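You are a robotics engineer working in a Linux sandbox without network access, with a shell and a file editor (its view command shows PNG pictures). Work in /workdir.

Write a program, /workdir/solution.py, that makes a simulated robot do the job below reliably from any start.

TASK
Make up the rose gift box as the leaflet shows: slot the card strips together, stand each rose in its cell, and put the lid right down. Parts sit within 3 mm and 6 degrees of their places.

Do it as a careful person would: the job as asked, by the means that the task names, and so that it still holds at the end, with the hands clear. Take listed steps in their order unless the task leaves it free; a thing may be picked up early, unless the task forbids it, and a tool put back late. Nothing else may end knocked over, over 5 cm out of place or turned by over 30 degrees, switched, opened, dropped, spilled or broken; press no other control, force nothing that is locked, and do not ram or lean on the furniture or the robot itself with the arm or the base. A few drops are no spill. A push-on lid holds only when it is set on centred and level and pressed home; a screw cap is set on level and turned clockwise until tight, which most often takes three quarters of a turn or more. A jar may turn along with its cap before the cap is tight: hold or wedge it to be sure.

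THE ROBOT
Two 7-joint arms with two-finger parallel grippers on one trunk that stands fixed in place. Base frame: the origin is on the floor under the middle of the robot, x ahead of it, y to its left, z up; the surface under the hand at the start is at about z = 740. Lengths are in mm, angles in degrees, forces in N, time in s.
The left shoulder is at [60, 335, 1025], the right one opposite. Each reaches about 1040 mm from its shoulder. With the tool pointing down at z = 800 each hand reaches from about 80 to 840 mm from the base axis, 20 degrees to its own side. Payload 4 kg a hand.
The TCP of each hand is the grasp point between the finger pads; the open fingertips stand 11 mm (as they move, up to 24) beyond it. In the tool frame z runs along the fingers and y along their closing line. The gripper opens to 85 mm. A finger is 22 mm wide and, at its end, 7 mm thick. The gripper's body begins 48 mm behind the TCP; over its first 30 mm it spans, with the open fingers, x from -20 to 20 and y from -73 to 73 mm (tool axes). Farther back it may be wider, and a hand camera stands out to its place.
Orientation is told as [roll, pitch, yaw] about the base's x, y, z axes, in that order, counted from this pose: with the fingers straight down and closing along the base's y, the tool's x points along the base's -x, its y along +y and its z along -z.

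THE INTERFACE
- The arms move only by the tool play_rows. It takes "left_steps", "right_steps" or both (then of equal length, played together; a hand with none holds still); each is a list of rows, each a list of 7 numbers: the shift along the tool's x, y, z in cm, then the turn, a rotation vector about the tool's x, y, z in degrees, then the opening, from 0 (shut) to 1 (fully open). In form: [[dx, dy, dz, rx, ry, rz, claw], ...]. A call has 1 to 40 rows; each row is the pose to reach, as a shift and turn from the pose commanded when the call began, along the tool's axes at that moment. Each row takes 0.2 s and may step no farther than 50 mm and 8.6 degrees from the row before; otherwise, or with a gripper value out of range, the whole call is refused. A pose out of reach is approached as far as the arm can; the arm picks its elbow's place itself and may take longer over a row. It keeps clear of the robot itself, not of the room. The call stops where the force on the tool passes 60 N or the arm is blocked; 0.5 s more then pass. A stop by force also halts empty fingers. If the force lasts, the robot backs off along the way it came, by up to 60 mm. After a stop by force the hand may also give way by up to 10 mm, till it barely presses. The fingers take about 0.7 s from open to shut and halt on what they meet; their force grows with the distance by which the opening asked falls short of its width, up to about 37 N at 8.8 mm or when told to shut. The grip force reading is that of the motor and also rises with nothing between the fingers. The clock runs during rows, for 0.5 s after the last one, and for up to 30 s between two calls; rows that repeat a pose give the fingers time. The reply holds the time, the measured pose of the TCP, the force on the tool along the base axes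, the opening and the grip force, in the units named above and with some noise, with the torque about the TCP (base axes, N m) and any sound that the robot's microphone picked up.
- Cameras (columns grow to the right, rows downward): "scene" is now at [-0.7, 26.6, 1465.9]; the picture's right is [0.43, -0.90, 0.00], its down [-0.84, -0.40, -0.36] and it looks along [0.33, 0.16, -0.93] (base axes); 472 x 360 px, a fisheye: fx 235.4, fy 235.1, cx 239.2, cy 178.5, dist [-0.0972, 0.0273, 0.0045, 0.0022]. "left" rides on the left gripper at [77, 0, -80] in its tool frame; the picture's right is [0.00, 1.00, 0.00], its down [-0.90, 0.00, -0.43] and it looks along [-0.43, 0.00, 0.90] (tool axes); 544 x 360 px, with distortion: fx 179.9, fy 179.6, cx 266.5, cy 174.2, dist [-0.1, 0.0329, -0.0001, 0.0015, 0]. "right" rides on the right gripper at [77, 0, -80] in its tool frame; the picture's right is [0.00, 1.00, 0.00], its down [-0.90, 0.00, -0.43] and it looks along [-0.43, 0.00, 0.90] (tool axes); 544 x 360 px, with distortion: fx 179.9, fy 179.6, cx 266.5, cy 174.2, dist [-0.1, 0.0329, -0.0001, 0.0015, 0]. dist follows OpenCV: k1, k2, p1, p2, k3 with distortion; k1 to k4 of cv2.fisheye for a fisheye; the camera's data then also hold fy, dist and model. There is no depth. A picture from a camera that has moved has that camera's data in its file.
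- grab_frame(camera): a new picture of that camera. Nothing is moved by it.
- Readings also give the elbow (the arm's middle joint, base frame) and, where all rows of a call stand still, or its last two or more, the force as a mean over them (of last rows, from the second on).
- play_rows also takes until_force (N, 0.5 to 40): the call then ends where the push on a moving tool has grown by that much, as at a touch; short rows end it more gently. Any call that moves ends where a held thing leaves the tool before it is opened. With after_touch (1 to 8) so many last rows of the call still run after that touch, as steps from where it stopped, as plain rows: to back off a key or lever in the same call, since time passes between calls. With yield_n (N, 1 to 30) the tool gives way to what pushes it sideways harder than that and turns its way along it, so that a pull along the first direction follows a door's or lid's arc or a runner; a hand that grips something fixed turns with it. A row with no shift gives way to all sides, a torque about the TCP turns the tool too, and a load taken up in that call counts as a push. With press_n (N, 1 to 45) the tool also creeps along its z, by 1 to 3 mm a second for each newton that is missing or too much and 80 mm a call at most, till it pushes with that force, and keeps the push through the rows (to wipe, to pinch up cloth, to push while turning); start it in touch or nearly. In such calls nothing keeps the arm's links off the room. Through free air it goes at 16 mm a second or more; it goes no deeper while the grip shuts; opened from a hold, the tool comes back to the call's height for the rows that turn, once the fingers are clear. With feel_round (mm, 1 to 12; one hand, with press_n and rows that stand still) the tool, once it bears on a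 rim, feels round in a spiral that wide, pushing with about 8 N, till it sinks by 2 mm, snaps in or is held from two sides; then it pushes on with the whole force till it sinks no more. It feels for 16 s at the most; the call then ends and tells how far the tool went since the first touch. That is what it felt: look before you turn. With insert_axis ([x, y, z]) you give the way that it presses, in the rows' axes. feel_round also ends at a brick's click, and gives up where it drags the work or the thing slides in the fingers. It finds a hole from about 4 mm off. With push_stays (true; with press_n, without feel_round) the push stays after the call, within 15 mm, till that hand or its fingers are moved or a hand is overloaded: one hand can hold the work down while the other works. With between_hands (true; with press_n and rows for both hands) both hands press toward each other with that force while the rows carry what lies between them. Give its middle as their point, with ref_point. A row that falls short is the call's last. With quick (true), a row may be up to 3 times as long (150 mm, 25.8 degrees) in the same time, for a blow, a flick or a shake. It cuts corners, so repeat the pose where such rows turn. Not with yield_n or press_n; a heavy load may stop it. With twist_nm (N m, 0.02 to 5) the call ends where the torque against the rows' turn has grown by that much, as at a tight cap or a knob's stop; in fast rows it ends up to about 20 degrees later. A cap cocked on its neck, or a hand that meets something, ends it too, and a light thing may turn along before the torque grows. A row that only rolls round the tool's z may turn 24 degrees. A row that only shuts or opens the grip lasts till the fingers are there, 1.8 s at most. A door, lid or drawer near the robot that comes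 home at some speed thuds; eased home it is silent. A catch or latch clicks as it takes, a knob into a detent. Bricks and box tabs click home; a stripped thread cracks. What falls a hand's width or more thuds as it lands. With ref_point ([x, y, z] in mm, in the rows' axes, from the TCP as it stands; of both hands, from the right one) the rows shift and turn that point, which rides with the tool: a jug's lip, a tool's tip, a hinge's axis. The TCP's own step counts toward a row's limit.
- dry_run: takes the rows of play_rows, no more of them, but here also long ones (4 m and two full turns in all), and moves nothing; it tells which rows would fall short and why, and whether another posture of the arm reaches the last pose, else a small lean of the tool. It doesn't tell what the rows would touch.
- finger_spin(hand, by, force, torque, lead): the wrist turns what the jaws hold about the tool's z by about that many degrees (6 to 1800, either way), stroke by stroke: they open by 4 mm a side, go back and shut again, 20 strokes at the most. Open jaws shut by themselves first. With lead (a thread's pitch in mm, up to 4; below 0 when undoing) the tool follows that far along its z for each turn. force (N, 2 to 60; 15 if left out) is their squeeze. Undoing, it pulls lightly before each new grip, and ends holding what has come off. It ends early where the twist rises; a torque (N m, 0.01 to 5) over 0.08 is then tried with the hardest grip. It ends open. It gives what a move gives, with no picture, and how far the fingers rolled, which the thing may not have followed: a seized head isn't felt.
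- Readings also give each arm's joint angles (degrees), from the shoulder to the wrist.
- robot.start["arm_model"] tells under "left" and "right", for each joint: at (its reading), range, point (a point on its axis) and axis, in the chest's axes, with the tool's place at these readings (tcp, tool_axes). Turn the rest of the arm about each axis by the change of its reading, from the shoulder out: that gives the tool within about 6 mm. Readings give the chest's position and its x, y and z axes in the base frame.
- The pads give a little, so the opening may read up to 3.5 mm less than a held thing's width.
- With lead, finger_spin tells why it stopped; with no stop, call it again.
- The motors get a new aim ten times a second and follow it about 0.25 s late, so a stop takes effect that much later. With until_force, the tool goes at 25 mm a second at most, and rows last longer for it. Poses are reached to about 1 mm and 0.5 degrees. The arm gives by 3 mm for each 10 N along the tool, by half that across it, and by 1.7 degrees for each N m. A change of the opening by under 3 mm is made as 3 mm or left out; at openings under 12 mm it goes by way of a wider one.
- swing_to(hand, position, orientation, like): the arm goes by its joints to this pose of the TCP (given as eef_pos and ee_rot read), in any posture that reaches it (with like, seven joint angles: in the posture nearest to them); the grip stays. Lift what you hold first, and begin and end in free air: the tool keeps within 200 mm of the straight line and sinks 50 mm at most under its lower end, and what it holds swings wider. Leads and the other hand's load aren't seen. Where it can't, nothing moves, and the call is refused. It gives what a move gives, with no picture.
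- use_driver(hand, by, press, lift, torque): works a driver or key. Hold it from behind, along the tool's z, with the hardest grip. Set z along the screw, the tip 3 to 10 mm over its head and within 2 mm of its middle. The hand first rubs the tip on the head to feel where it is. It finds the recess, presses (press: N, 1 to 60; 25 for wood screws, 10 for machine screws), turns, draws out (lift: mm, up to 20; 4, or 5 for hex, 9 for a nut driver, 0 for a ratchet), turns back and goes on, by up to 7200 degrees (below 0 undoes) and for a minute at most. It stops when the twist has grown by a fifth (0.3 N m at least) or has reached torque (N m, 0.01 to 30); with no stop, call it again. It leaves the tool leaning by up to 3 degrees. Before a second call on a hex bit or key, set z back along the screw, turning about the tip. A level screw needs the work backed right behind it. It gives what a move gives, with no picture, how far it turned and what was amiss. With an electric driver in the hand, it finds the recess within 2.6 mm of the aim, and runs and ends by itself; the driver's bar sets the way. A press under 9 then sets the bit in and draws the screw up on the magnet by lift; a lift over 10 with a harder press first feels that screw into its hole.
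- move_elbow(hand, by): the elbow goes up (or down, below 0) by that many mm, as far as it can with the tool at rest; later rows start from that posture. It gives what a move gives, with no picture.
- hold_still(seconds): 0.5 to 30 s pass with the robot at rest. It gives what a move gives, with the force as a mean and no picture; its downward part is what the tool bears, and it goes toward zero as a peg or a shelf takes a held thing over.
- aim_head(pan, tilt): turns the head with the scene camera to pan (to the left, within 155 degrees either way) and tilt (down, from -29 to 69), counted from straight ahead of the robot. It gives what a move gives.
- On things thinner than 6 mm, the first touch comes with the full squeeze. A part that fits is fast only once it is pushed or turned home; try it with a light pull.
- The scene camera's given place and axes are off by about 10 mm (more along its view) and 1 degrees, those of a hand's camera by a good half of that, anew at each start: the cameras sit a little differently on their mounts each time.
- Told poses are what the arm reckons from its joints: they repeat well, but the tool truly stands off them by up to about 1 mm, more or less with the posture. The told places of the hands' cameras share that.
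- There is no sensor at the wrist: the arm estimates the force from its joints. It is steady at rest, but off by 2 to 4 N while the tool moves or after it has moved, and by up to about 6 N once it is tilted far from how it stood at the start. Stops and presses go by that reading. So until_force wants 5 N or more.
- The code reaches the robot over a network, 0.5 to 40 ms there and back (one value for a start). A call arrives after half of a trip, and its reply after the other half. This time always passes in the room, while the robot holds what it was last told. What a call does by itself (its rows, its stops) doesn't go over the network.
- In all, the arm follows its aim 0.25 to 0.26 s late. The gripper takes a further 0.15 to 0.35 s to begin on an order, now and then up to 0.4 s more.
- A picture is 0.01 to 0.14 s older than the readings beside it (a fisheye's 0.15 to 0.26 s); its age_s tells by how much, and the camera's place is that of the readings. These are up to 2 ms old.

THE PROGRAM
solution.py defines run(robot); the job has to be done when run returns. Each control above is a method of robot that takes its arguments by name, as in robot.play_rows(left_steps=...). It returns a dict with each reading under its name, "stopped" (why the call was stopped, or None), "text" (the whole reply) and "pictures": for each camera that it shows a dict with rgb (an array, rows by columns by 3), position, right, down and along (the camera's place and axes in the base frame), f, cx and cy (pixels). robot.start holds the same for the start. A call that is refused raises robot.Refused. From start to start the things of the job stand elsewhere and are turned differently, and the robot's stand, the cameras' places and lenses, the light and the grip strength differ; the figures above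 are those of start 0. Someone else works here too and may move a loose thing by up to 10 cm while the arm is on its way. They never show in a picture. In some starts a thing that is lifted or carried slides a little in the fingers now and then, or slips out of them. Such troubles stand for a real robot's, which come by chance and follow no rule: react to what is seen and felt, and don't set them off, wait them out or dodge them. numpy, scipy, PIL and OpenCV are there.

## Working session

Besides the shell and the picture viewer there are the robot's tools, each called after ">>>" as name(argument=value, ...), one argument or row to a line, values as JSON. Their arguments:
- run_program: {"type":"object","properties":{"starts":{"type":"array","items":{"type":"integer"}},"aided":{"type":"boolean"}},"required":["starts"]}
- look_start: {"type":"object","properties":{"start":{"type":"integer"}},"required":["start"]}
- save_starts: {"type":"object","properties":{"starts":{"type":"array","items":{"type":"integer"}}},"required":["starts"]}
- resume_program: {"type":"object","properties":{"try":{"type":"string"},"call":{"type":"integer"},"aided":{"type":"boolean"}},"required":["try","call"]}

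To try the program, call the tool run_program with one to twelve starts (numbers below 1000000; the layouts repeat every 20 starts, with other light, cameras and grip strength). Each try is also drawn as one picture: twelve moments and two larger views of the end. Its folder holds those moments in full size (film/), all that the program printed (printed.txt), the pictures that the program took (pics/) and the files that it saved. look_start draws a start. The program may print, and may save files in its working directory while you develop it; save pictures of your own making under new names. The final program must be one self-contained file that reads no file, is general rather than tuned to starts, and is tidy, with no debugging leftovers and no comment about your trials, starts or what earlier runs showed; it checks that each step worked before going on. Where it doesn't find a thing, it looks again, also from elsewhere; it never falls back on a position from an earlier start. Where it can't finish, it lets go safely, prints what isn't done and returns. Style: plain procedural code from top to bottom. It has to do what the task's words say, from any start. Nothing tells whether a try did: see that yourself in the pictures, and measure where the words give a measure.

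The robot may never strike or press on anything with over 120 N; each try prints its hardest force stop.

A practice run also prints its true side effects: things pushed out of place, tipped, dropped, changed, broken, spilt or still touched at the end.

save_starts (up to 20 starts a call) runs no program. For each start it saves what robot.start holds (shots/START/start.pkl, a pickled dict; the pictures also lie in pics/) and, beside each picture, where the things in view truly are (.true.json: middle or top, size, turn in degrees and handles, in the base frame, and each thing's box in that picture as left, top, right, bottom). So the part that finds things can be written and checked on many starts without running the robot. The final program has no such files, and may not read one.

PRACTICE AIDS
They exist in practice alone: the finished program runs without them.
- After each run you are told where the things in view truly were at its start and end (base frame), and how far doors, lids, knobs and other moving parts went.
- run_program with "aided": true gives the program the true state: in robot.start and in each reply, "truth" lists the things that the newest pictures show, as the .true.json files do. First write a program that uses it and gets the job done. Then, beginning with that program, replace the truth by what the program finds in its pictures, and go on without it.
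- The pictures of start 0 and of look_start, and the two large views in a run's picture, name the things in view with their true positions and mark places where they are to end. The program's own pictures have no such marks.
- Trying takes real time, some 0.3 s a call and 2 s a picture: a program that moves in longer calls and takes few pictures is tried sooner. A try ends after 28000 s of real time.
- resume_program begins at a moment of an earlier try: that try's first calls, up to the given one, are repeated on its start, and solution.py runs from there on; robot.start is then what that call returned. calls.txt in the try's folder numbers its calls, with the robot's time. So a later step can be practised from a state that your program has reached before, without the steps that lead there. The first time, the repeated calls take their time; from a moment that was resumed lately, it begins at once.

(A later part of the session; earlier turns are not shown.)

```bash
cd /workdir && wc -l dev/p1.py dev/p2.py && cat dev/p1.py
```

```text
  871 dev/p1.py
  533 dev/p2.py
 1404 total
"""Makes up the rose gift box: card grid, six roses, lid.

Lengths are in mm and angles in degrees. A pose is [x, y, z, roll, pitch, yaw] of a hand;
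a spot is [x, y, yaw] of a thing that lies level.
"""
import cv2
import numpy as np
from scipy import ndimage
from scipy.optimize import least_squares
from scipy.spatial.transform import Rotation

# The things.
TABLE, FLOOR, BOARD, RIM = 740., 744., 754., 770.    # heights: table, tray's floor, boards, tray's rim and strips
CREST, WALL, FLANGE = (79.45, 53.45), (80.4, 54.4), (87.2, 61.1)    # half sizes of the tray
BOARD_HALF = (130, 115)
LONG, SHORT, TALL, PITCH = 155., 102., 26., 52.5    # the strips' lengths and height, the cells' pitch
SLOTS = [(LONG, 0, 0), (SHORT, -PITCH / 2, 90), (SHORT, PITCH / 2, 90)]    # length, place along the tray, turn
AHEAD = {LONG: 8, SHORT: 32}    # a strip is held this far from its middle, with the camera over its rear end
CELLS = [("red", -1, 1), ("yellow", 0, 1), ("pink", 1, 1), ("pink", -1, -1), ("yellow", 0, -1), ("red", 1, -1)]
BASE = np.array([[-19.7, 12.7], [-12.3, 12]])    # a rose's outline, as rings of (height, radius)
ROSE = np.r_[BASE, [[3, 21.7], [5.6, 21.7], [12, 18.8], [18.5, 13]]]
RIBBON_WIDE, RIBBON_LONG, RIBBON_DROP = 6.85, 58.85, 44.5
LID_TOP, LID_HIGH = (84.3, 58.3), 49.3

# The robot.
SIDE = {"left": 1, "right": -1}
POSTURE = [0, 25, -25, 90, 12, 70, 70]
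WRIST = 310.    # from the TCP to the wrist
NEAR, REACH = 242., 714.    # the least and the most that is asked from shoulder to wrist
TIP_SHUT, TIP_ROSE = 24., 22.    # fingertips beyond the TCP
CLEAR, HIGH = 880., 1030.    # TCP heights for carrying and for an overview
SHIFTS = [(0, 0), (-60, 70), (30, -70)]    # of the places from which a search is made again

robot = None
now = {}    # the newest readings
aim = {}    # each hand's commanded pose
opening = {}    # each hand's commanded opening
taken = {}    # for a hand that holds a thing: where and how it took it
parked = set()    # the hands that are out of the way
mount = {}    # each hand camera's offset from its told place: shift and turn in its own axes
cast = {}    # each hand camera's colour cast and brightness
scene = {}    # where the tray, the boards and the leaflet were last seen, and where the lid was first taken
placings = []    # the cell of each rose that has been let go in the tray
drift = np.zeros(3)    # how far roses tend to end from where they are aimed


class Hitch(Exception):
    """A step has gone wrong and has to be begun again with a fresh look."""


# ---------------------------------------------------------------- geometry

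def turn(yaw):
    c, s = np.cos(np.radians(yaw)), np.sin(np.radians(yaw))
    return np.array([[c, -s, 0], [s, c, 0], [0, 0, 1]])


def place(spot, points):
    """Points given in a thing's own frame, in the base frame."""
    return np.asarray(points, float) @ turn(spot[2]).T + [spot[0], spot[1], 0]


def local(spot, points):
    return (np.asarray(points, float) - [spot[0], spot[1], 0]) @ turn(spot[2])


def rotation(pose):
    return Rotation.from_euler("xyz", pose[3:], degrees=True).as_matrix()


def axes(pose):
    """The tool's x, y and z as columns."""
    return rotation(pose) * [-1, 1, -1]


def nearest(angle, to, period=360):
    return angle + period * np.round((to - angle) / period)


def posed(position, matrix, yaw):
    """The pose of a position and a rotation matrix, with its yaw counted near the given one."""
    pose = np.r_[position, Rotation.from_matrix(matrix).as_euler("xyz", degrees=True)]
    pose[5] = nearest(pose[5], yaw)
    return pose


def raised(pose, by):
    return pose + np.array([0, 0, by, 0, 0, 0])


def backed(pose, by):
    """The pose, drawn back along the fingers."""
    return np.r_[pose[:3] - by * axes(pose)[:, 2], pose[3:]]


def grid(xs, ys, z):
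    x, y = np.meshgrid(xs, ys, indexing="ij")
    return np.stack([x, y, np.full(x.shape, z, float)], -1)


def box_gap(points, spot, half, top):
    """How far points are outside a level box; below 0 inside it."""
    out = np.concatenate([abs(local(spot, points)[..., :2]) - half, points[..., 2:] - top], -1)
    return np.linalg.norm(np.maximum(out, 0), axis=-1) + np.minimum(out.max(-1), 0)


def extent(rings, slope):
    """How far a body of rings reaches in a direction whose cosine to their axis is slope."""
    slope = np.asarray(slope)[..., None]
    return (rings[:, 0] * slope + rings[:, 1] * np.sqrt(np.maximum(1 - slope ** 2, 1e-9))).max(-1)


# ---------------------------------------------------------------- moving

def shoulder(hand):
    return np.array([60, 335 * SIDE[hand], 1025.])


def bearing(hand, point):
    return np.degrees(np.arctan2(point[1] - shoulder(hand)[1], point[0] - shoulder(hand)[0]))


def wrist_yaw(hand, point, twist):
    """The hand's yaw over a point, for a twist of the wrist; it can twist from 0 to 360."""
    return bearing(hand, point) + SIDE[hand] * twist


def easy_yaw(hand, point, yaw, period=180):
    """Of the yaws that do the same job, the one that is well within the wrist's range."""
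    return nearest(yaw, wrist_yaw(hand, point, 125), period)


def stretch(hand, pose):
    return np.linalg.norm(pose[:3] - WRIST * axes(pose)[:, 2] - shoulder(hand))


def strain(hand, pose):
    """How far a pose is beyond the arm's reach or too near to its shoulder; below 0 where it is neither."""
    return max(stretch(hand, pose) - REACH, NEAR - stretch(hand, pose))


def within_reach(hand, pose, pivot=None):
    """The pose, leant about pivot toward the shoulder or away from it as far as the arm needs."""
    pose = np.array(pose, float)
    pivot = pose[:3].copy() if pivot is None else np.asarray(pivot, float)
    way = turn(bearing(hand, pose))[:, 1] * (-1 if stretch(hand, pose) > REACH else 1)
    lean = Rotation.from_rotvec(way / 4, degrees=True).as_matrix()
    for _ in range(200):
        if strain(hand, pose) <= 0:
            break
        pose = posed(pivot + lean @ (pose[:3] - pivot), lean @ rotation(pose), pose[5])
    return pose


def measured(hand):
    pose = np.r_[now[hand + "_eef_pos"], now[hand + "_ee_rot"]].astype(float)
    pose[5] = nearest(pose[5], aim[hand][5])
    return pose


def width(hand):
    return now[hand + "_grip_width"]


def move(hand, goal, step=40., hold=0, **options):
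    """Moves a hand in a straight line. Tells whether it got there."""
    parked.discard(hand)
    change = goal - aim[hand]
    count = int(np.ceil(max(np.linalg.norm(change[:3]) / step, abs(change[3:]).sum() / 8.3, 1)))
    path = list(np.linspace(aim[hand], goal, count + 1)[1:]) + [np.array(goal, float)] * hold
    batch = 40 if abs(change[3:]).sum() < 150 else 18
    for first in range(0, len(path), batch):
        start, frame, part = aim[hand], axes(aim[hand]), path[first:first + batch]
        rows = [[*(pose[:3] - start[:3]) @ frame / 10,
                 *Rotation.from_matrix(frame.T @ axes(pose)).as_rotvec(degrees=True), opening[hand] / 85]
                for pose in part]
        now.update(robot.play_rows(**{hand + "_steps": np.array(rows).tolist()}, **options))
        aim[hand] = part[-1]
        miss = measured(hand) - aim[hand]
        short = now["stopped"] or np.linalg.norm(miss[:3]) > 5 or abs(miss[3:]).max() > 2.5
        if short:
            aim[hand] = measured(hand)
        if hand in taken and width(hand) < taken[hand]["least"]:
            del taken[hand]
            raise Hitch("it has slipped out of the hand")
        if now["stopped"] and change.any() and not options:
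            raise Hitch(now["stopped"])
        if short:
            return False
    return True


def feel(hand, goal, step=3., force=8):
    """Moves slowly and stops at a touch. Tells how far from the goal the hand is left."""
    for _ in range(2):
        if move(hand, goal, step, until_force=force):
            break
    return np.linalg.norm(measured(hand)[:3] - goal[:3])


def grip(hand, to):
    opening[hand] = to
    move(hand, aim[hand], hold=5)
    return width(hand)


def rise(hand, z=CLEAR, step=25.):
    if aim[hand][2] < z - 1:
        move(hand, within_reach(hand, raised(aim[hand], z - aim[hand][2])), step)


def park(hand):
    """Takes a hand up and aside, and puts its arm into the usual posture."""
    if hand in parked:
        return
    rise(hand, 950)
    pose = np.array([400, 380 * SIDE[hand], HIGH, 0, 0, 90 * SIDE[hand]])
    if abs(aim[hand][1]) < 300 and aim[hand][2] < HIGH - 20 or aim[hand][0] > 550:
        move(hand, np.r_[pose[:2], HIGH, 0, 0, aim[hand][5]])
    now.update(robot.swing_to(hand=hand, position=pose[:3].tolist(), orientation=pose[3:].tolist(), like=POSTURE))
    aim[hand] = pose
    parked.add(hand)


def travel(hand, goal, z=CLEAR):
    """Goes to a pose by way of a height at which nothing stands, once the other hand is out of the way."""
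    park("right" if hand == "left" else "left")
    rise(hand, z)
    if goal[2] < z - 1:
        move(hand, within_reach(hand, raised(goal, z - goal[2])))
    return move(hand, goal, hold=1)


def take(hand, pose, wide, shut, least, most, down=0):
    """Feels its way to a grasp, or up to down beyond it, grips and lifts. Tells whether it holds a thing."""
    pose = within_reach(hand, pose, backed(pose, -TIP_ROSE)[:3])
    opening[hand] = wide
    travel(hand, within_reach(hand, backed(pose, 40)), 850)
    there = feel(hand, backed(pose, down), 4) < 3
    if there and (not down or feel(hand, backed(pose, -down), 1.5, 6) < down + 3):
        if least < grip(hand, shut) < most:
            taken[hand] = {"pose": measured(hand), "wide": wide, "least": least}
            move(hand, within_reach(hand, raised(aim[hand], 30)), 6)
            return True
        grip(hand, wide)
    move(hand, within_reach(hand, backed(pose, 40)), 10)
    return False


def release(hand, wide):
    del taken[hand]
    grip(hand, wide)
    move(hand, within_reach(hand, backed(aim[hand], 35)), 8)


def set_down(hand, pose, wide, z=CLEAR):
    """Lowers what a hand holds to a pose or till it touches, and lets go."""
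    pose = within_reach(hand, pose, backed(pose, -TIP_ROSE)[:3])
    travel(hand, within_reach(hand, raised(pose, 35)), z)
    feel(hand, pose)
    release(hand, wide)


def empty_hands():
    """Puts back what the hands hold, and parks them."""
    for hand in list(taken):
        set_down(hand, taken[hand]["pose"], taken[hand]["wide"])
    for hand in SIDE:
        park(hand)


def persist(what, tries, step, *arguments):
    """Repeats a step till it sees its work done. Tells whether it came to that."""
    for attempt in range(tries):
        try:
            empty_hands()
            if step(attempt, *arguments):
                return True
        except (Hitch, robot.Refused) as hitch:
            print(f"Trouble with {what}: {hitch}")
    return False


# ---------------------------------------------------------------- pictures

def camera(pic, fix=None):
    fix = mount[pic["hand"]] if fix is None else fix
    frame = np.array([pic["right"], pic["down"], pic["along"]], float).T
    return pic["position"] + frame @ fix[:3], frame @ Rotation.from_rotvec(fix[3:], degrees=True).as_matrix()


def project(pic, points, fix=None):
    origin, frame = camera(pic, fix)
    seen = (np.asarray(points, float) - origin) @ frame
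    x, y = np.moveaxis(seen[..., :2] / np.maximum(seen[..., 2:], 1), -1, 0)
    k1, k2, p1, p2, k3 = pic["dist"]
    r = x * x + y * y
    gain = 1 + r * (k1 + r * (k2 + r * k3))
    return np.stack([pic["cx"] + pic["f"] * (x * gain + 2 * p1 * x * y + p2 * (r + 2 * x * x)),
                     pic["cy"] + pic["fy"] * (y * gain + p1 * (r + 2 * y * y) + 2 * p2 * x * y)], -1)


def on_level(pic, pixels, z):
    """Where the lines of sight through these pixels meet a level plane."""
    lens = np.array([[pic["f"], 0, pic["cx"]], [0, pic["fy"], pic["cy"]], [0, 0, 1]])
    flat = cv2.undistortPointsIter(np.array(pixels, float).reshape(-1, 1, 2), lens, np.array(pic["dist"], float),
                                   None, None, (cv2.TERM_CRITERIA_COUNT, 30, 0))[:, 0]
    origin, frame = camera(pic)
    ways = np.c_[flat, np.ones(len(flat))] @ frame.T
    return origin + ways * (z - origin[2]) / ways[:, 2:]


def sample(image, pixels, outside=0.):
    where = np.clip(pixels, -9, 9999).astype(np.float32).reshape(-1, pixels.shape[-2], 2)
    values = cv2.remap(image.astype(np.float32), where, None, cv2.INTER_LINEAR, borderValue=[outside] * 4)
    return values.reshape(pixels.shape[:-1] + image.shape[2:])


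def hues(rgb):
    """Red against green and blue against green, as logarithms: shade doesn't change them."""
    light = np.log(rgb.astype(np.float32) + 6)
    return light[..., 0] - light[..., 1], light[..., 2] - light[..., 1]


def learn_cast(pic):
    """Takes a camera's colour cast and brightness from the wood of the table."""
    x, y = pic["position"][:2]
    rgb = sample(pic["rgb"], project(pic, grid(np.arange(380, 760, 4), y + np.arange(-250, 250, 4), TABLE)))
    warm, blue = hues(rgb)
    wood = (blue < -.14) & (blue > -.5) & (warm > .04) & (warm < .35) & (rgb[..., 1] > 80)
    cast[pic["hand"]] = np.median(warm[wood]) - .15, np.median(blue[wood]) + .26, np.median(rgb[wood][:, 0])


def gripper_mask(pic):
    """The pixels that the hand itself hides; with a wide margin till the camera's true place is known."""
    half, tip = pic["width"] / 2, TIP_SHUT - 13 * (pic["width"] / 85) ** 2.6
    parts = [[(x, y, z) for x in (-20, 20) for y in (-45, 45) for z in (-48, -70)]]
    for side in (-1, 1):
        finger = ((11, half, tip), (11, half + 8, tip), (11, half + 15, tip - 16), (11, half, tip - 40))
        links = ((20, half + 1, tip - 40), (14, half + 29, tip - 42), (14, 75, -68), (20, 6, -70))
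        parts += [[(x * way, side * y, z) for x, y, z in part for way in (-1, 1)] for part in (finger, links)]
    mask = np.zeros(pic["rgb"].shape[:2], np.uint8)
    for part in parts:
        pixels = project(pic, pic["pose"][:3] + np.array(part) @ axes(pic["pose"]).T)
        cv2.fillConvexPoly(mask, cv2.convexHull(np.clip(pixels, -2000, 2000).astype(np.int32)), 1)
    return ndimage.distance_transform_edt(mask == 0) < (4 if mount[pic["hand"]].any() else 16)


def sort_colours(pic):
    """Adds to a picture the colour measures and masks by which things are found."""
    red_cast, blue_cast, exposure = cast[pic["hand"]]
    smooth = cv2.GaussianBlur(pic["rgb"].astype(np.float32), (0, 0), .6)
    warm, blue = hues(smooth)
    warm, blue = warm - red_cast, blue - blue_cast
    level = pic["rgb"] / exposure * np.exp([-red_cast, 0, -blue_cast])
    pic.update(warm=warm, blue=blue, light=level.mean(-1))
    pic.update(ruddy=level[..., 0] - level[..., 1], tan=level[..., 1] - level[..., 2])
    pic["hidden"] = gripper_mask(pic)
    pic["wood"] = (blue < -.13) & (blue > -.48) & (warm > -.02) & (warm < .32)
    pic["purple"] = (blue > .3) & (blue > warm + .05)
    pic["green"] = warm < -.1
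    tawny, bright = (warm < .7) & (warm > -.05), blue < -1.12
< truncated lines 367-561 >
..., 0, 25), (270, 0, 0)):
        yaw = wrist_yaw(hand, tray, twist)
        pic = look_from(hand, view(hand, place([*tray[:2], yaw], [0, aside, RIM]), 195, yaw, pitch=pitch))
        spot = spot_tray([pic], tray, 150)
        if spot is not None:
            pics.append(pic)
            marks.append(tray_marks(pic, spot, 14))
    if len(pics) < 5:
        return False

    def errors(x):
        return np.concatenate([misfit(pic, found, place(x[6:], found[:, :3]), x[:6])
                               for pic, found in zip(pics, marks)] + [x[:6] / [25, 25, 40, 3, 3, 3]])

    x = settle(errors, np.r_[mount[hand], tray], 14).x
    for reach in (10, 7, 5, 4, 2.5, 2):
        marks = [tray_marks(pic, x[6:], reach, x[:6]) for pic in pics]
        x = settle(errors, x, reach).x
    if sum((abs(misfit(pic, found, place(x[6:], found[:, :3]), x[:6])) < .8).sum() > 50
           for pic, found in zip(pics, marks)) < 5:
        return False
    mount[hand], scene["tray"] = x[:6], x[6:]
    return True


def find_tray(hand, yaw, height=195, slant=25.5):
    """Measures the tray afresh with the hand at a yaw counted from the tray's own. Gives the picture."""
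    lost = False
    for attempt in range(4):
        tray = search_tray(hand, attempt - 1) if lost else scene["tray"]
        if tray is None:
            continue
        pose = view(hand, place(tray, [0, 0, RIM]), height, easy_yaw(hand, tray, tray[2] + yaw), slant)
        pic = look_from(hand, pose)
        fitted = fit_tray(pic, tray)
        lost = fitted is None
        if not lost:
            scene["tray"] = fitted
            if np.linalg.norm(fitted[:2] - tray[:2]) < 15:
                return pic
    raise Hitch("the tray isn't to be found")


# ---------------------------------------------------------------- the strips
# A strip's pose is that of the middle of its top edge; its x runs along it and its z up its face.

def on_strip(strip, points):
    return strip[:3] + np.asarray(points, float) @ rotation(strip).T


def reverse(strip):
    """The same pose of a strip, counted from its other end."""
    return np.r_[strip[:3], -strip[3:5], strip[5] + 180]


def strip_corners(strip, length, tall=TALL):
    return on_strip(strip, np.array([[-1, 0, 0], [1, 0, 0], [1, 0, -1], [-1, 0, -1]]) * [length / 2, 0, tall])


def seat(slot):
    """The pose of a strip that sits in this slot."""
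    return np.r_[place(scene["tray"], [slot[1], 0, RIM]), 0, 0, scene["tray"][2] + slot[2]]


def hide_seated(pic, slots):
    """Marks the strips that sit in these slots as hidden, so that only loose ones show."""
    mask = np.zeros(pic["hidden"].shape, np.uint8)
    for slot in slots:
        pixels = np.clip(project(pic, strip_corners(seat(slot), slot[0])), -2000, 2000)
        cv2.fillConvexPoly(mask, pixels.round().astype(np.int32), 1)
    pic["hidden"] |= ndimage.binary_dilation(mask, iterations=3)
    return pic


def spot_strip(pics, length):
    """A strip's rough spot: a golden line of its length, at the tray if one lies there; or None."""
    def pattern(x, y):
        x, y = abs(x) - length / 2, abs(y)
        return (x < -3) & (y < 1.5), (x > 9) & (x < 18) & (y < 3)

    xs, ys = np.arange(220, 800, 1.5), np.arange(scene["tray"][1] - 190, 620, 1.5)
    maps = np.array([table_map([pic], "gold", xs, ys, 760) for pic in pics])
    gold = ndimage.maximum_filter(np.nan_to_num(maps), (1, 3, 3)).sum(0) / np.maximum((maps >= 0).sum(0), 2)
    at_tray = box_gap(grid(xs, ys, 760), scene["tray"], FLANGE, RIM) < 0
    spot, score = best_match(gold, xs, ys, pattern, 99, allowed=at_tray)
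    if score < .55:
        spot, score = best_match(gold, xs, ys, pattern, 99)
    return spot if score >= .55 else None


def strip_border(pic, spot, length):
    """Points round the golden patch at a spot, as they show on the level of the rim."""
    flat = grid(np.arange(-length / 2 - 45, length / 2 + 45, .5), np.arange(-50, 50, .5), RIM)
    pixels = project(pic, place(spot, flat))
    hidden = sample(pic["hidden"], pixels, 1) > 0
    parts, _ = ndimage.label((sample(pic["gold"], pixels) > .5) & ~hidden)
    core = parts[(abs(flat[..., 0]) < length / 2 - 10) & (abs(flat[..., 1]) < 9)]
    patch = ndimage.binary_fill_holes(np.isin(parts, core[core > 0]))
    border = patch & ~ndimage.binary_erosion(patch | hidden)
    return place(spot, flat[border])[::3, :2]


def border_gaps(pic, border, corners):
    """How far the points of a border lie outside the figure that these corners make in a picture."""
    origin = camera(pic)[0]
    corners = (origin + (corners - origin) * (RIM - origin[2]) / (corners[:, 2:] - origin[2]))[:, :2]
    sides, offsets = np.roll(corners, -1, 0) - corners, border[:, None] - corners
    share = np.clip((offsets * sides).sum(-1) / ((sides ** 2).sum(-1) + 1e-9), 0, 1)
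    distance = np.linalg.norm(offsets - share[..., None] * sides, axis=-1).min(1)
    inside = abs(np.sign(sides[:, 0] * offsets[..., 1] - sides[:, 1] * offsets[..., 0]).sum(1)) == 4
    return np.where(inside, -distance, distance)


def ends_show(pics, strip, length):
    """Whether the gold reaches to both ends of a strip at this pose, and no farther."""
    def ends(name, beyond):
        points = on_strip(strip, [[[way * (length / 2 + beyond), 0, -z] for z in (6, 8, 10)] for way in (-1, 1)])
        return np.array([sample(pic[name], project(pic, points)).mean(1) for pic in pics])

    inside, outside = ends("gold", -6) + ends("hidden", -6), ends("gold", 8) - ends("hidden", 8)
    return (inside > .5).sum(0).min() >= 2 and (outside > .5).sum(0).max() < 2


def notches(pics, strip, length):
    """How clearly the notches show where they belong: two at a long strip's top, one at a short strip's foot."""
    score = 0
    for x, z in ((-PITCH / 2, -7), (PITCH / 2, -7)) if length == LONG else ((0, 7 - TALL),):
        points = on_strip(strip, grid(x + np.arange(-9, 9.1), z + np.arange(-3, 4), 0)[..., [0, 2, 1]])
        for pic in pics:
            profile = sample(pic["blue"], project(pic, points)).mean(1)
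            score += profile[6:-6].max() - np.median(profile)
    return score


def fit_strip(pics, spot, length):
    """A strip's pose from its outlines in several pictures; or None."""
    borders = [(pic, strip_border(pic, spot, length)) for pic in pics]
    borders = [(pic, border) for pic, border in borders if len(border) > length * .6]
    if len(borders) < 2:
        return None

    def errors(x):
        corners = strip_corners(x[:6], length, x[6])
        gaps = [border_gaps(pic, border, corners) - x[7] for pic, border in borders]
        sunk = (TALL - x[6]) * np.sin(np.radians(x[3]))    # only an upright strip stands in a groove
        return np.concatenate(gaps + [np.full(60, x[7] - .5), np.full(60, sunk / 3)])

    limits = [-np.inf] * 6 + [14, -2], [np.inf] * 6 + [TALL + 1, 2]
    fits = []
    for roll, top in ((0, RIM), (-45, 765), (45, 765), (90, 750)):
        start = np.r_[place(spot, [0, -12 * np.sin(np.radians(roll)), top]), roll, 0, spot[2], 23, .5]
        rough = least_squares(errors, start, bounds=limits, loss="soft_l1", max_nfev=25)
        fits.append(least_squares(errors, rough.x, bounds=limits, loss="cauchy", f_scale=.7, max_nfev=25))
    fit = min(fits, key=lambda fit: fit.cost)
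    strip, middle = fit.x[:6], on_strip(fit.x[:6], [0, 0, -fit.x[6] / 2])
    turned = abs(nearest(strip[5] - spot[2], 0, 180))
    if (abs(fit.fun) < 1).mean() < .55 or turned > 30 or middle[2] < TABLE - 4 or not ends_show(pics, strip, length):
        return None
    flipped = np.r_[2 * middle - strip[:3], nearest(strip[3] + 180, 0), strip[4:]]
    strip[3] = nearest(strip[3], 0)
    if 50 < abs(strip[3]) < 130:
        return max(strip, flipped, key=lambda pose: notches(pics, pose, length))
    return min(strip, flipped, key=lambda pose: abs(pose[3]))


def study_strip(spot, length, seated):
    """Looks at a strip from four places across it. Gives its pose, or None."""
    spot = np.r_[spot[:2], easy_yaw("left", spot, spot[2])]
    poses = [np.r_[place(spot, [47, aside, CLEAR]), 0, 0, spot[2]] for aside in (-120, -45, 45, 120)]
    pics = [look_from("left", within_reach("left", pose, place(spot, [0, 0, RIM]))) for pose in poses]
    return fit_strip([hide_seated(pic, seated) for pic in pics], spot, length)


def search_strip(attempt, length, seated):
    """Looks for a loose strip all over its board and the tray. Gives its pose, or None."""
    y = scene["tray"][1] + 40
    pics = overview("left", np.array([(400, 350), (570, 350), (570, y), (400, y)]) + SHIFTS[attempt % 3])
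    scene["rack"] = spot_board(pics, 1)
    spot = spot_strip([hide_seated(pic, seated) for pic in pics], length)
    return None if spot is None else study_strip(spot, length, seated)


def sits(strip, slot):
    """Whether a strip stands right down in this slot."""
    x, y, z = local(seat(slot)[[0, 1, 5]], on_strip(strip, np.outer([-.5, .5], [slot[0], 0, 0]))).T
    return abs(x.mean()) < 4 and abs(y).max() < 2.5 and abs(z - RIM).max() < 3.5 and abs(strip[3]) < 12


def both_ways(strip):
    """A strip's pose counted from either end, as far as the wrist turns there; the easier one first."""
    ways = [np.r_[way[:5], easy_yaw("left", way, way[5], 360)] for way in (strip, reverse(strip))]
    ways.sort(key=lambda way: abs(way[5] - wrist_yaw("left", way, 125)))
    return [way for way in ways if way[5] > wrist_yaw("left", way, 25)]


def take_strip(strip, length):
    """Takes a standing strip by its faces wherever the fingers get in. Tells how far from its middle, or None."""
    for ahead in (AHEAD[length], length / 2 - 16, 16 - AHEAD[length] / 2):
        for way in both_ways(strip):
            angles = np.where(abs(way[3:5]) < [4, 1.5], 0, np.clip(way[3:5], -30, 30))
            pose = backed(np.r_[on_strip(way, [ahead, 0, -11]), angles, way[5]], TIP_SHUT)
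            if take("left", pose, 20, 0, 1, 3.6):
                return ahead
    return None


def rest_strip(length, ahead):
    """Stands the held strip on a free lane of its board, to take it afresh. Gives its spot there."""
    rack = scene["rack"]
    spot = np.r_[place(rack, [-20 - length / 2, 85, 0])[:2], rack[2] + 180]
    set_down("left", np.r_[place(spot, [ahead, 0, BOARD + 11 + TIP_SHUT]), 0, 0, spot[2]], 14)
    return spot


def pinch_strip(strip, length):
    """Takes a lying strip gently by its edges. Tells how far from its middle, and the side of its top; or None."""
    for ahead in (0, length / 2 - 22):
        for way in both_ways(strip):
            side = -np.sign(way[3])
            angles = np.array([way[3] + 90 * side, way[4]])
            angles = np.where(abs(angles) < [9, 3], 0, np.clip(angles, -30, 30))
            pose = backed(np.r_[on_strip(way, [ahead, 0, -TALL / 2]), angles, way[5]], TIP_SHUT - 2)
            if take("left", pose, 34, 24.3, 25.2, 27.2, down=5):
                return ahead, side
    return None


def stand_up(strip, length):
    """Lays a lying strip over its board's edge, takes it there by its faces and stands it up. Gives its spot."""
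    pinch = pinch_strip(strip, length)
    if pinch is None:
        return None
    (ahead, side), rack = pinch, scene["rack"]
    spot = np.r_[place(rack, [-113, 85, 0])[:2], rack[2] + 180]
    set_down("left", np.r_[place(spot, [ahead, 0, BOARD + 22]), 0, 0, spot[2]], 34)
    pose = backed(np.r_[place(spot, [37, 0, BOARD + 1.5]), -55 * side, 0, spot[2]], TIP_SHUT)
    return rest_strip(length, 37) if take("left", pose, 18, 0, 1, 3.6) else spot


def draw_free(strip, length, seated):
    """Opens the fingers on a strip that lies by a wall: the lower one draws it off, the other holds the wall back."""
    way = both_ways(strip)[0]
    middle = on_strip(way, [0, 0, -TALL / 2])
    points = middle + grid([-length / 4, 0, length / 4], [-6, 6], 0) @ turn(way[5]).T
    walls = [(scene["tray"], WALL), (scene["rack"], BOARD_HALF)]
    walls += [(seat(slot)[[0, 1, 5]], (slot[0] / 2, 0)) for slot in seated]
    room = np.min([abs(box_gap(points, *wall, 999)) for wall in walls], (0, 1))
    angles = [8 if room[0] > room[1] else -8, np.clip(way[4], -30, 30), way[5]]
    pose = within_reach("left", backed(np.r_[middle, angles], TIP_SHUT), middle)
    opening["left"] = 0
    travel("left", within_reach("left", raised(pose, 35)))
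    feel("left", raised(pose, -5), 2, 6)
    opening["left"] = 24
    move("left", aim["left"], hold=8, press_n=6)
    rise("left", step=10)


def strip_end(pic, pose, length):
    """How far ahead of its middle a hand at this pose truly holds a strip, from where its rear end shows."""
    spot, z = pose[[0, 1, 5]], pose[2] - TIP_SHUT + 11
    way, end = turn(spot[2]), place(spot, [[-AHEAD[length] - length / 2, 0, z]])
    pixel, _, strength = seek(pic, -pic["tan"], end, way[:, 1], -way[:, 0], 12)
    ahead = -local(spot, on_level(pic, pixel, z))[0, 0] - .5 - length / 2
    return ahead if strength[0] > .012 else AHEAD[length]


def insert_strip(slot, aside):
    """Lowers the held strip into its slot, that far aside of its aim. Tells whether it went in and was let go."""
    def over_slot(ahead):
        spot = np.r_[seat(slot)[:2], easy_yaw("left", scene["tray"], seat(slot)[5])]
        return within_reach("left", np.r_[place(spot, [ahead, 0, RIM - 11 + TIP_SHUT]) + shift, 0, 0, spot[2]])

    pic = find_tray("left", slot[2])
    shift = turn(scene["tray"][2]) @ [*aside, 0]
    pose = over_slot(strip_end(pic, pic["pose"], slot[0]))
    move("left", raised(pose, 50))
    move("left", raised(pose, 34), 5, hold=1)
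    pic = look("left")
    tray = track_tray(pic, scene["tray"])
    if tray is None:
        return False
    scene["tray"] = tray
    pose = over_slot(strip_end(pic, pic["pose"], slot[0]))
    move("left", raised(pose, 30), 5, hold=1)
    if feel("left", raised(pose, -2), 2) > 20:
        return False
    release("left", 14)
    return True


def slot_strip(attempt, count):
    """Gets the next strip into its slot from wherever it stands or lies. Tells whether it is seen to sit there."""
    slot, seated = SLOTS[count], SLOTS[:count]
    length, strip = slot[0], None
    if attempt:
        find_tray("left", slot[2])
        strip = study_strip(seat(slot)[[0, 1, 5]], length, seated)
    if strip is None:
        strip = search_strip(attempt, length, seated)
    for aside in ((0, 0), (0, 0), (.8, .8), (-.8, -.8), (0, 0)):
        if strip is None or sits(strip, slot):
            break
        spot = None
        if abs(strip[3]) > 50:
            spot = stand_up(strip, length)
        elif (ahead := take_strip(strip, length)) == AHEAD[length] and insert_strip(slot, aside):
            find_tray("left", slot[2])
            spot = seat(slot)[[0, 1, 5]]
        elif ahead is not None:
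            spot = rest_strip(length, ahead)
        if spot is None:
            draw_free(strip, length, seated)
            return False
        strip = study_strip(spot, length, seated)
    return strip is not None and sits(strip, slot)
```

```bash
cd /workdir && sed -n 365,565p dev/p1.py
```

```text
    low, high = ndimage.minimum_filter(dull, 7), ndimage.maximum_filter(dull, 7)
    golden = (dull < -.39) | (low < -.39) & (2 * dull < low + high) | (dull < ndimage.minimum_filter(high, 7) - .15)
    pic["gold"] = tawny & golden & ~ndimage.binary_dilation(bright, iterations=4)
    deep = (warm > .8) & (blue < .6 * warm) & ((warm > 1.15) | (blue < .1))
    pic["red"] = (warm > .55) & ndimage.binary_dilation(deep, iterations=2)
    ruddy = ndimage.gaussian_filter(pic["ruddy"], .6)
    rosy = (warm > .24) & (blue > -.1) & (ruddy > .07) & (2 * ruddy > ndimage.maximum_filter(ruddy, 9))
    pic["pink"] = rosy & ~pic["purple"] & ~ndimage.binary_dilation(deep, iterations=3)
    return pic


def look(hand):
    pic = dict(robot.grab_frame(camera=hand)["pictures"][hand], hand=hand, pose=measured(hand), width=width(hand))
    if hand not in cast:
        learn_cast(pic)
    return sort_colours(pic)


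def view(hand, target, distance, yaw, slant=25.5, pitch=0.):
    """The pose from which a hand's camera sees target from a distance, slant off the fingers' direction."""
    pose = np.array([0, 0, 0, 0, pitch, yaw], float)
    sight = distance * np.array([-np.sin(np.radians(slant)), 0, np.cos(np.radians(slant))])
    pose[:3] = target - axes(pose) @ (sight + [77, 0, -80])
    return within_reach(hand, pose, target)


def look_from(hand, pose, z=CLEAR):
    rise(hand, min(z, pose[2]))
    if hand not in taken:
        opening[hand] = 85
    travel(hand, pose, min(z, pose[2]))
    return look(hand)


def overview(hand, places):
    """Pictures from high above these places."""
    pics = []
    for x, y in places:
        pose = within_reach(hand, [min(x, 580), y, HIGH, 0, 0, 90 * SIDE[hand]])
        pics.append(look_from(hand, pose, 950))
    return pics


def table_map(pics, name, xs, ys, z):
    """A measure laid out on a level plane, each place from the nearest picture that shows it; else nan."""
    points = grid(xs, ys, z)
    best, values = np.full(points.shape[:2], np.inf), np.full(points.shape[:2], np.nan)
    for pic in pics:
        pixels = project(pic, points)
        distance = np.linalg.norm(points - camera(pic)[0], axis=-1)
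        better = (distance < best) & (sample(pic["hidden"], pixels, 1) == 0)
        best[better], values[better] = distance[better], sample(pic[name], pixels)[better]
    return values


def around(centre, half, step):
    return [middle + np.arange(-half, half + 1, step) for middle in centre[:2]]


def best_match(values, xs, ys, pattern, size, yaws=range(0, 180, 3), allowed=True):
    """The spot where a map is highest on a pattern's inner part and lowest on its outer part, and by how much."""
    step = xs[1] - xs[0]
    steps = step * np.arange(-(size // step), size // step + 1)
    found = []
    for yaw in yaws:
        inner, outer = pattern(*np.moveaxis((grid(steps, steps, 0) @ turn(yaw))[..., :2], -1, 0))
        score = cv2.filter2D(values.astype(np.float32), -1, inner / inner.sum() - outer / outer.sum(),
                             borderType=cv2.BORDER_REPLICATE) * allowed
        i, j = np.unravel_index(score.argmax(), score.shape)
        found.append((score[i, j], xs[i], ys[j], yaw))
    score, *spot = max(found)
    return np.array(spot, float), score


def box_pattern(half_x, half_y):
    def pattern(x, y):
        out = np.maximum(abs(x) - half_x, abs(y) - half_y)
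        return (out < -2) & (out > -25), (out > 2) & (out < 14)
    return pattern


def spot_board(pics, side):
    """The spot of the board on this side of the tray, with its x pointing away from the robot."""
    xs, ys = around([520, 290 * side], 330, 2.)
    wood = np.nan_to_num(table_map(pics, "wood", xs, ys, 750), nan=.5)
    return best_match(1 - wood, xs, ys, box_pattern(*BOARD_HALF), 200, range(-44, 45))[0]


def seek(pic, image, points, along, outward, reach, ridge=False, fix=None):
    """Looks across lines of a model for the steepest rise outward, or for the brightest ridge.

    Gives the pixels found, the directions in which they were sought, and their strength (0 if none).
    """
    centre = project(pic, points, fix)
    tangent = project(pic, points + along, fix) - centre
    tangent /= np.maximum(np.linalg.norm(tangent, axis=1, keepdims=True), 1e-9)
    normal = tangent[:, ::-1] * [1, -1]
    normal *= np.where(((project(pic, points + outward, fix) - centre) * normal).sum(1) < 0, -1, 1)[:, None]
    steps = np.arange(-reach - 3, reach + 3.1, .25)
    pixels = centre[:, None] + steps[:, None] * normal[:, None]
    profile = sum(sample(image, pixels + k * tangent[:, None]) for k in range(-2, 3)) / 5
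    answer = ndimage.gaussian_filter1d(profile, 3, order=1, mode="nearest") * 4
    if ridge:
        answer = -np.gradient(answer, axis=1) * 4
    peak = answer[:, 12:-12].argmax(1) + 12
    before, top, after = (answer[np.arange(len(peak)), peak + k] for k in (-1, 0, 1))
    shift = steps[peak] + .125 * (before - after) / np.minimum(before + after - 2 * top, -1e-9)
    good = (top >= before) & (top >= after) & (sample(pic["hidden"], pixels, 1).max(1) == 0)
    return centre + np.clip(shift, -reach, reach)[:, None] * normal, normal, top * good


def outermost(sights, edges, outward):
    """Of several edges that run round a thing, the points that make its outline, given the lines of sight to them."""
    return edges[((sights * outward).sum(-1) / -sights[..., 2]).argmax(0), np.arange(len(outward))]


def misfit(pic, marks, points, fix=None):
    """How far, in pixels, points lie off the marks (point, pixel, direction) that were found for them."""
    return ((project(pic, points, fix) - marks[:, 3:5]) * marks[:, 5:7]).sum(1)


def settle(errors, start, reach):
    """A least-squares fit that lets strays count for little."""
    return least_squares(errors, start, loss="soft_l1" if reach > 3 else "cauchy", f_scale=1 if reach > 3 else .4)


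# ---------------------------------------------------------------- the tray

def rectangle(half, z):
    """Points round a level rectangle, with the way along it and the way out of it at each."""
    rows = []
    for out in np.array([[1, 0, 0], [-1, 0, 0], [0, 1, 0], [0, -1, 0]]):
        way = out[[1, 0, 2]]
        length = abs(way[:2]) @ half - 8
        rows += [(out * [*half, 0] + t * way + [0, 0, z], way, out)
                 for t in np.linspace(-length, length, 24 if out[1] else 16)]
    return [np.array(part, float) for part in zip(*rows)]


def tray_marks(pic, tray, reach, fix=None):
    """Marks on the tray's outline against the wood and, in a close search, on the crest of its rim."""
    crest, along, outward = rectangle(CREST, RIM)
    along, outward = along @ turn(tray[2]).T, outward @ turn(tray[2]).T
    edges = np.array([rectangle(*edge)[0] for edge in ((WALL, RIM), (FLANGE, FLOOR), (FLANGE, TABLE))])
    outline = outermost(place(tray, edges) - camera(pic, fix)[0], edges, outward)
    marks = []
    for points, image, ridge in [(outline, "tan", False)] + [(crest, "light", True)] * (reach <= 3):
        pixel, normal, strength = seek(pic, pic[image], place(tray, points), along, outward, reach, ridge, fix)
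        marks.append(np.c_[points, pixel, normal][strength > .012])
    return np.concatenate(marks)


def spot_tray(pics, near, half):
    """The tray's rough spot: a patch of its size that is no wood and has wood all round it."""
    xs, ys = around(near, half, 3.)
    wood = np.nan_to_num(table_map(pics, "wood", xs, ys, 762), nan=.5)
    spot, score = best_match(1 - wood, xs, ys, box_pattern(85, 59), 120)
    spot[2] = nearest(spot[2], near[2], 180)
    return spot if score > .5 else None


def track_tray(pic, tray):
    """The tray's exact spot from one picture and a rough spot; or None."""
    for reach in (7, 4, 2):
        marks = tray_marks(pic, tray, reach)
        if len(marks) < 30:
            return None
        fit = settle(lambda spot: misfit(pic, marks, place(spot, marks[:, :3])), tray, reach)
        tray = fit.x
    close, ends = abs(fit.fun) < .8, abs(marks[:, 0]) > CREST[0] - 1
    return tray if min((close & ends).sum(), (close & ~ends).sum()) >= 14 else None


def fit_tray(pic, near):
    tray = spot_tray([pic], near, 210)
    return None if tray is None else track_tray(pic, tray)


def search_tray(hand, attempt):
    """The tray's rough spot from high above; or None."""
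    near = scene.get("tray", [560, 20, 0])
    dx, dy = SHIFTS[attempt % 3]
    places = [(near[0] - 40 + dx, near[1] + dy + aside * SIDE[hand]) for aside in (90, -40)]
    return spot_tray(overview(hand, places), near, 330)


def calibrate(attempt, hand):
    """Finds how a hand's camera truly sits, from views of the tray's rim from all sides. Tells whether it did."""
    tray = search_tray(hand, attempt)
    if tray is None:
        return False
    pics, marks = [], []
    for twist, aside, pitch in ((35, 0, 0), (100, 0, 0), (180, 90, 0), (180, -90, 0), (180, 0, 25), (270, 0, 0)):
        yaw = wrist_yaw(hand, tray, twist)
        pic = look_from(hand, view(hand, place([*tray[:2], yaw], [0, aside, RIM]), 195, yaw, pitch=pitch))
        spot = spot_tray([pic], tray, 150)
        if spot is not None:
            pics.append(pic)
            marks.append(tray_marks(pic, spot, 14))
    if len(pics) < 5:
        return False
```

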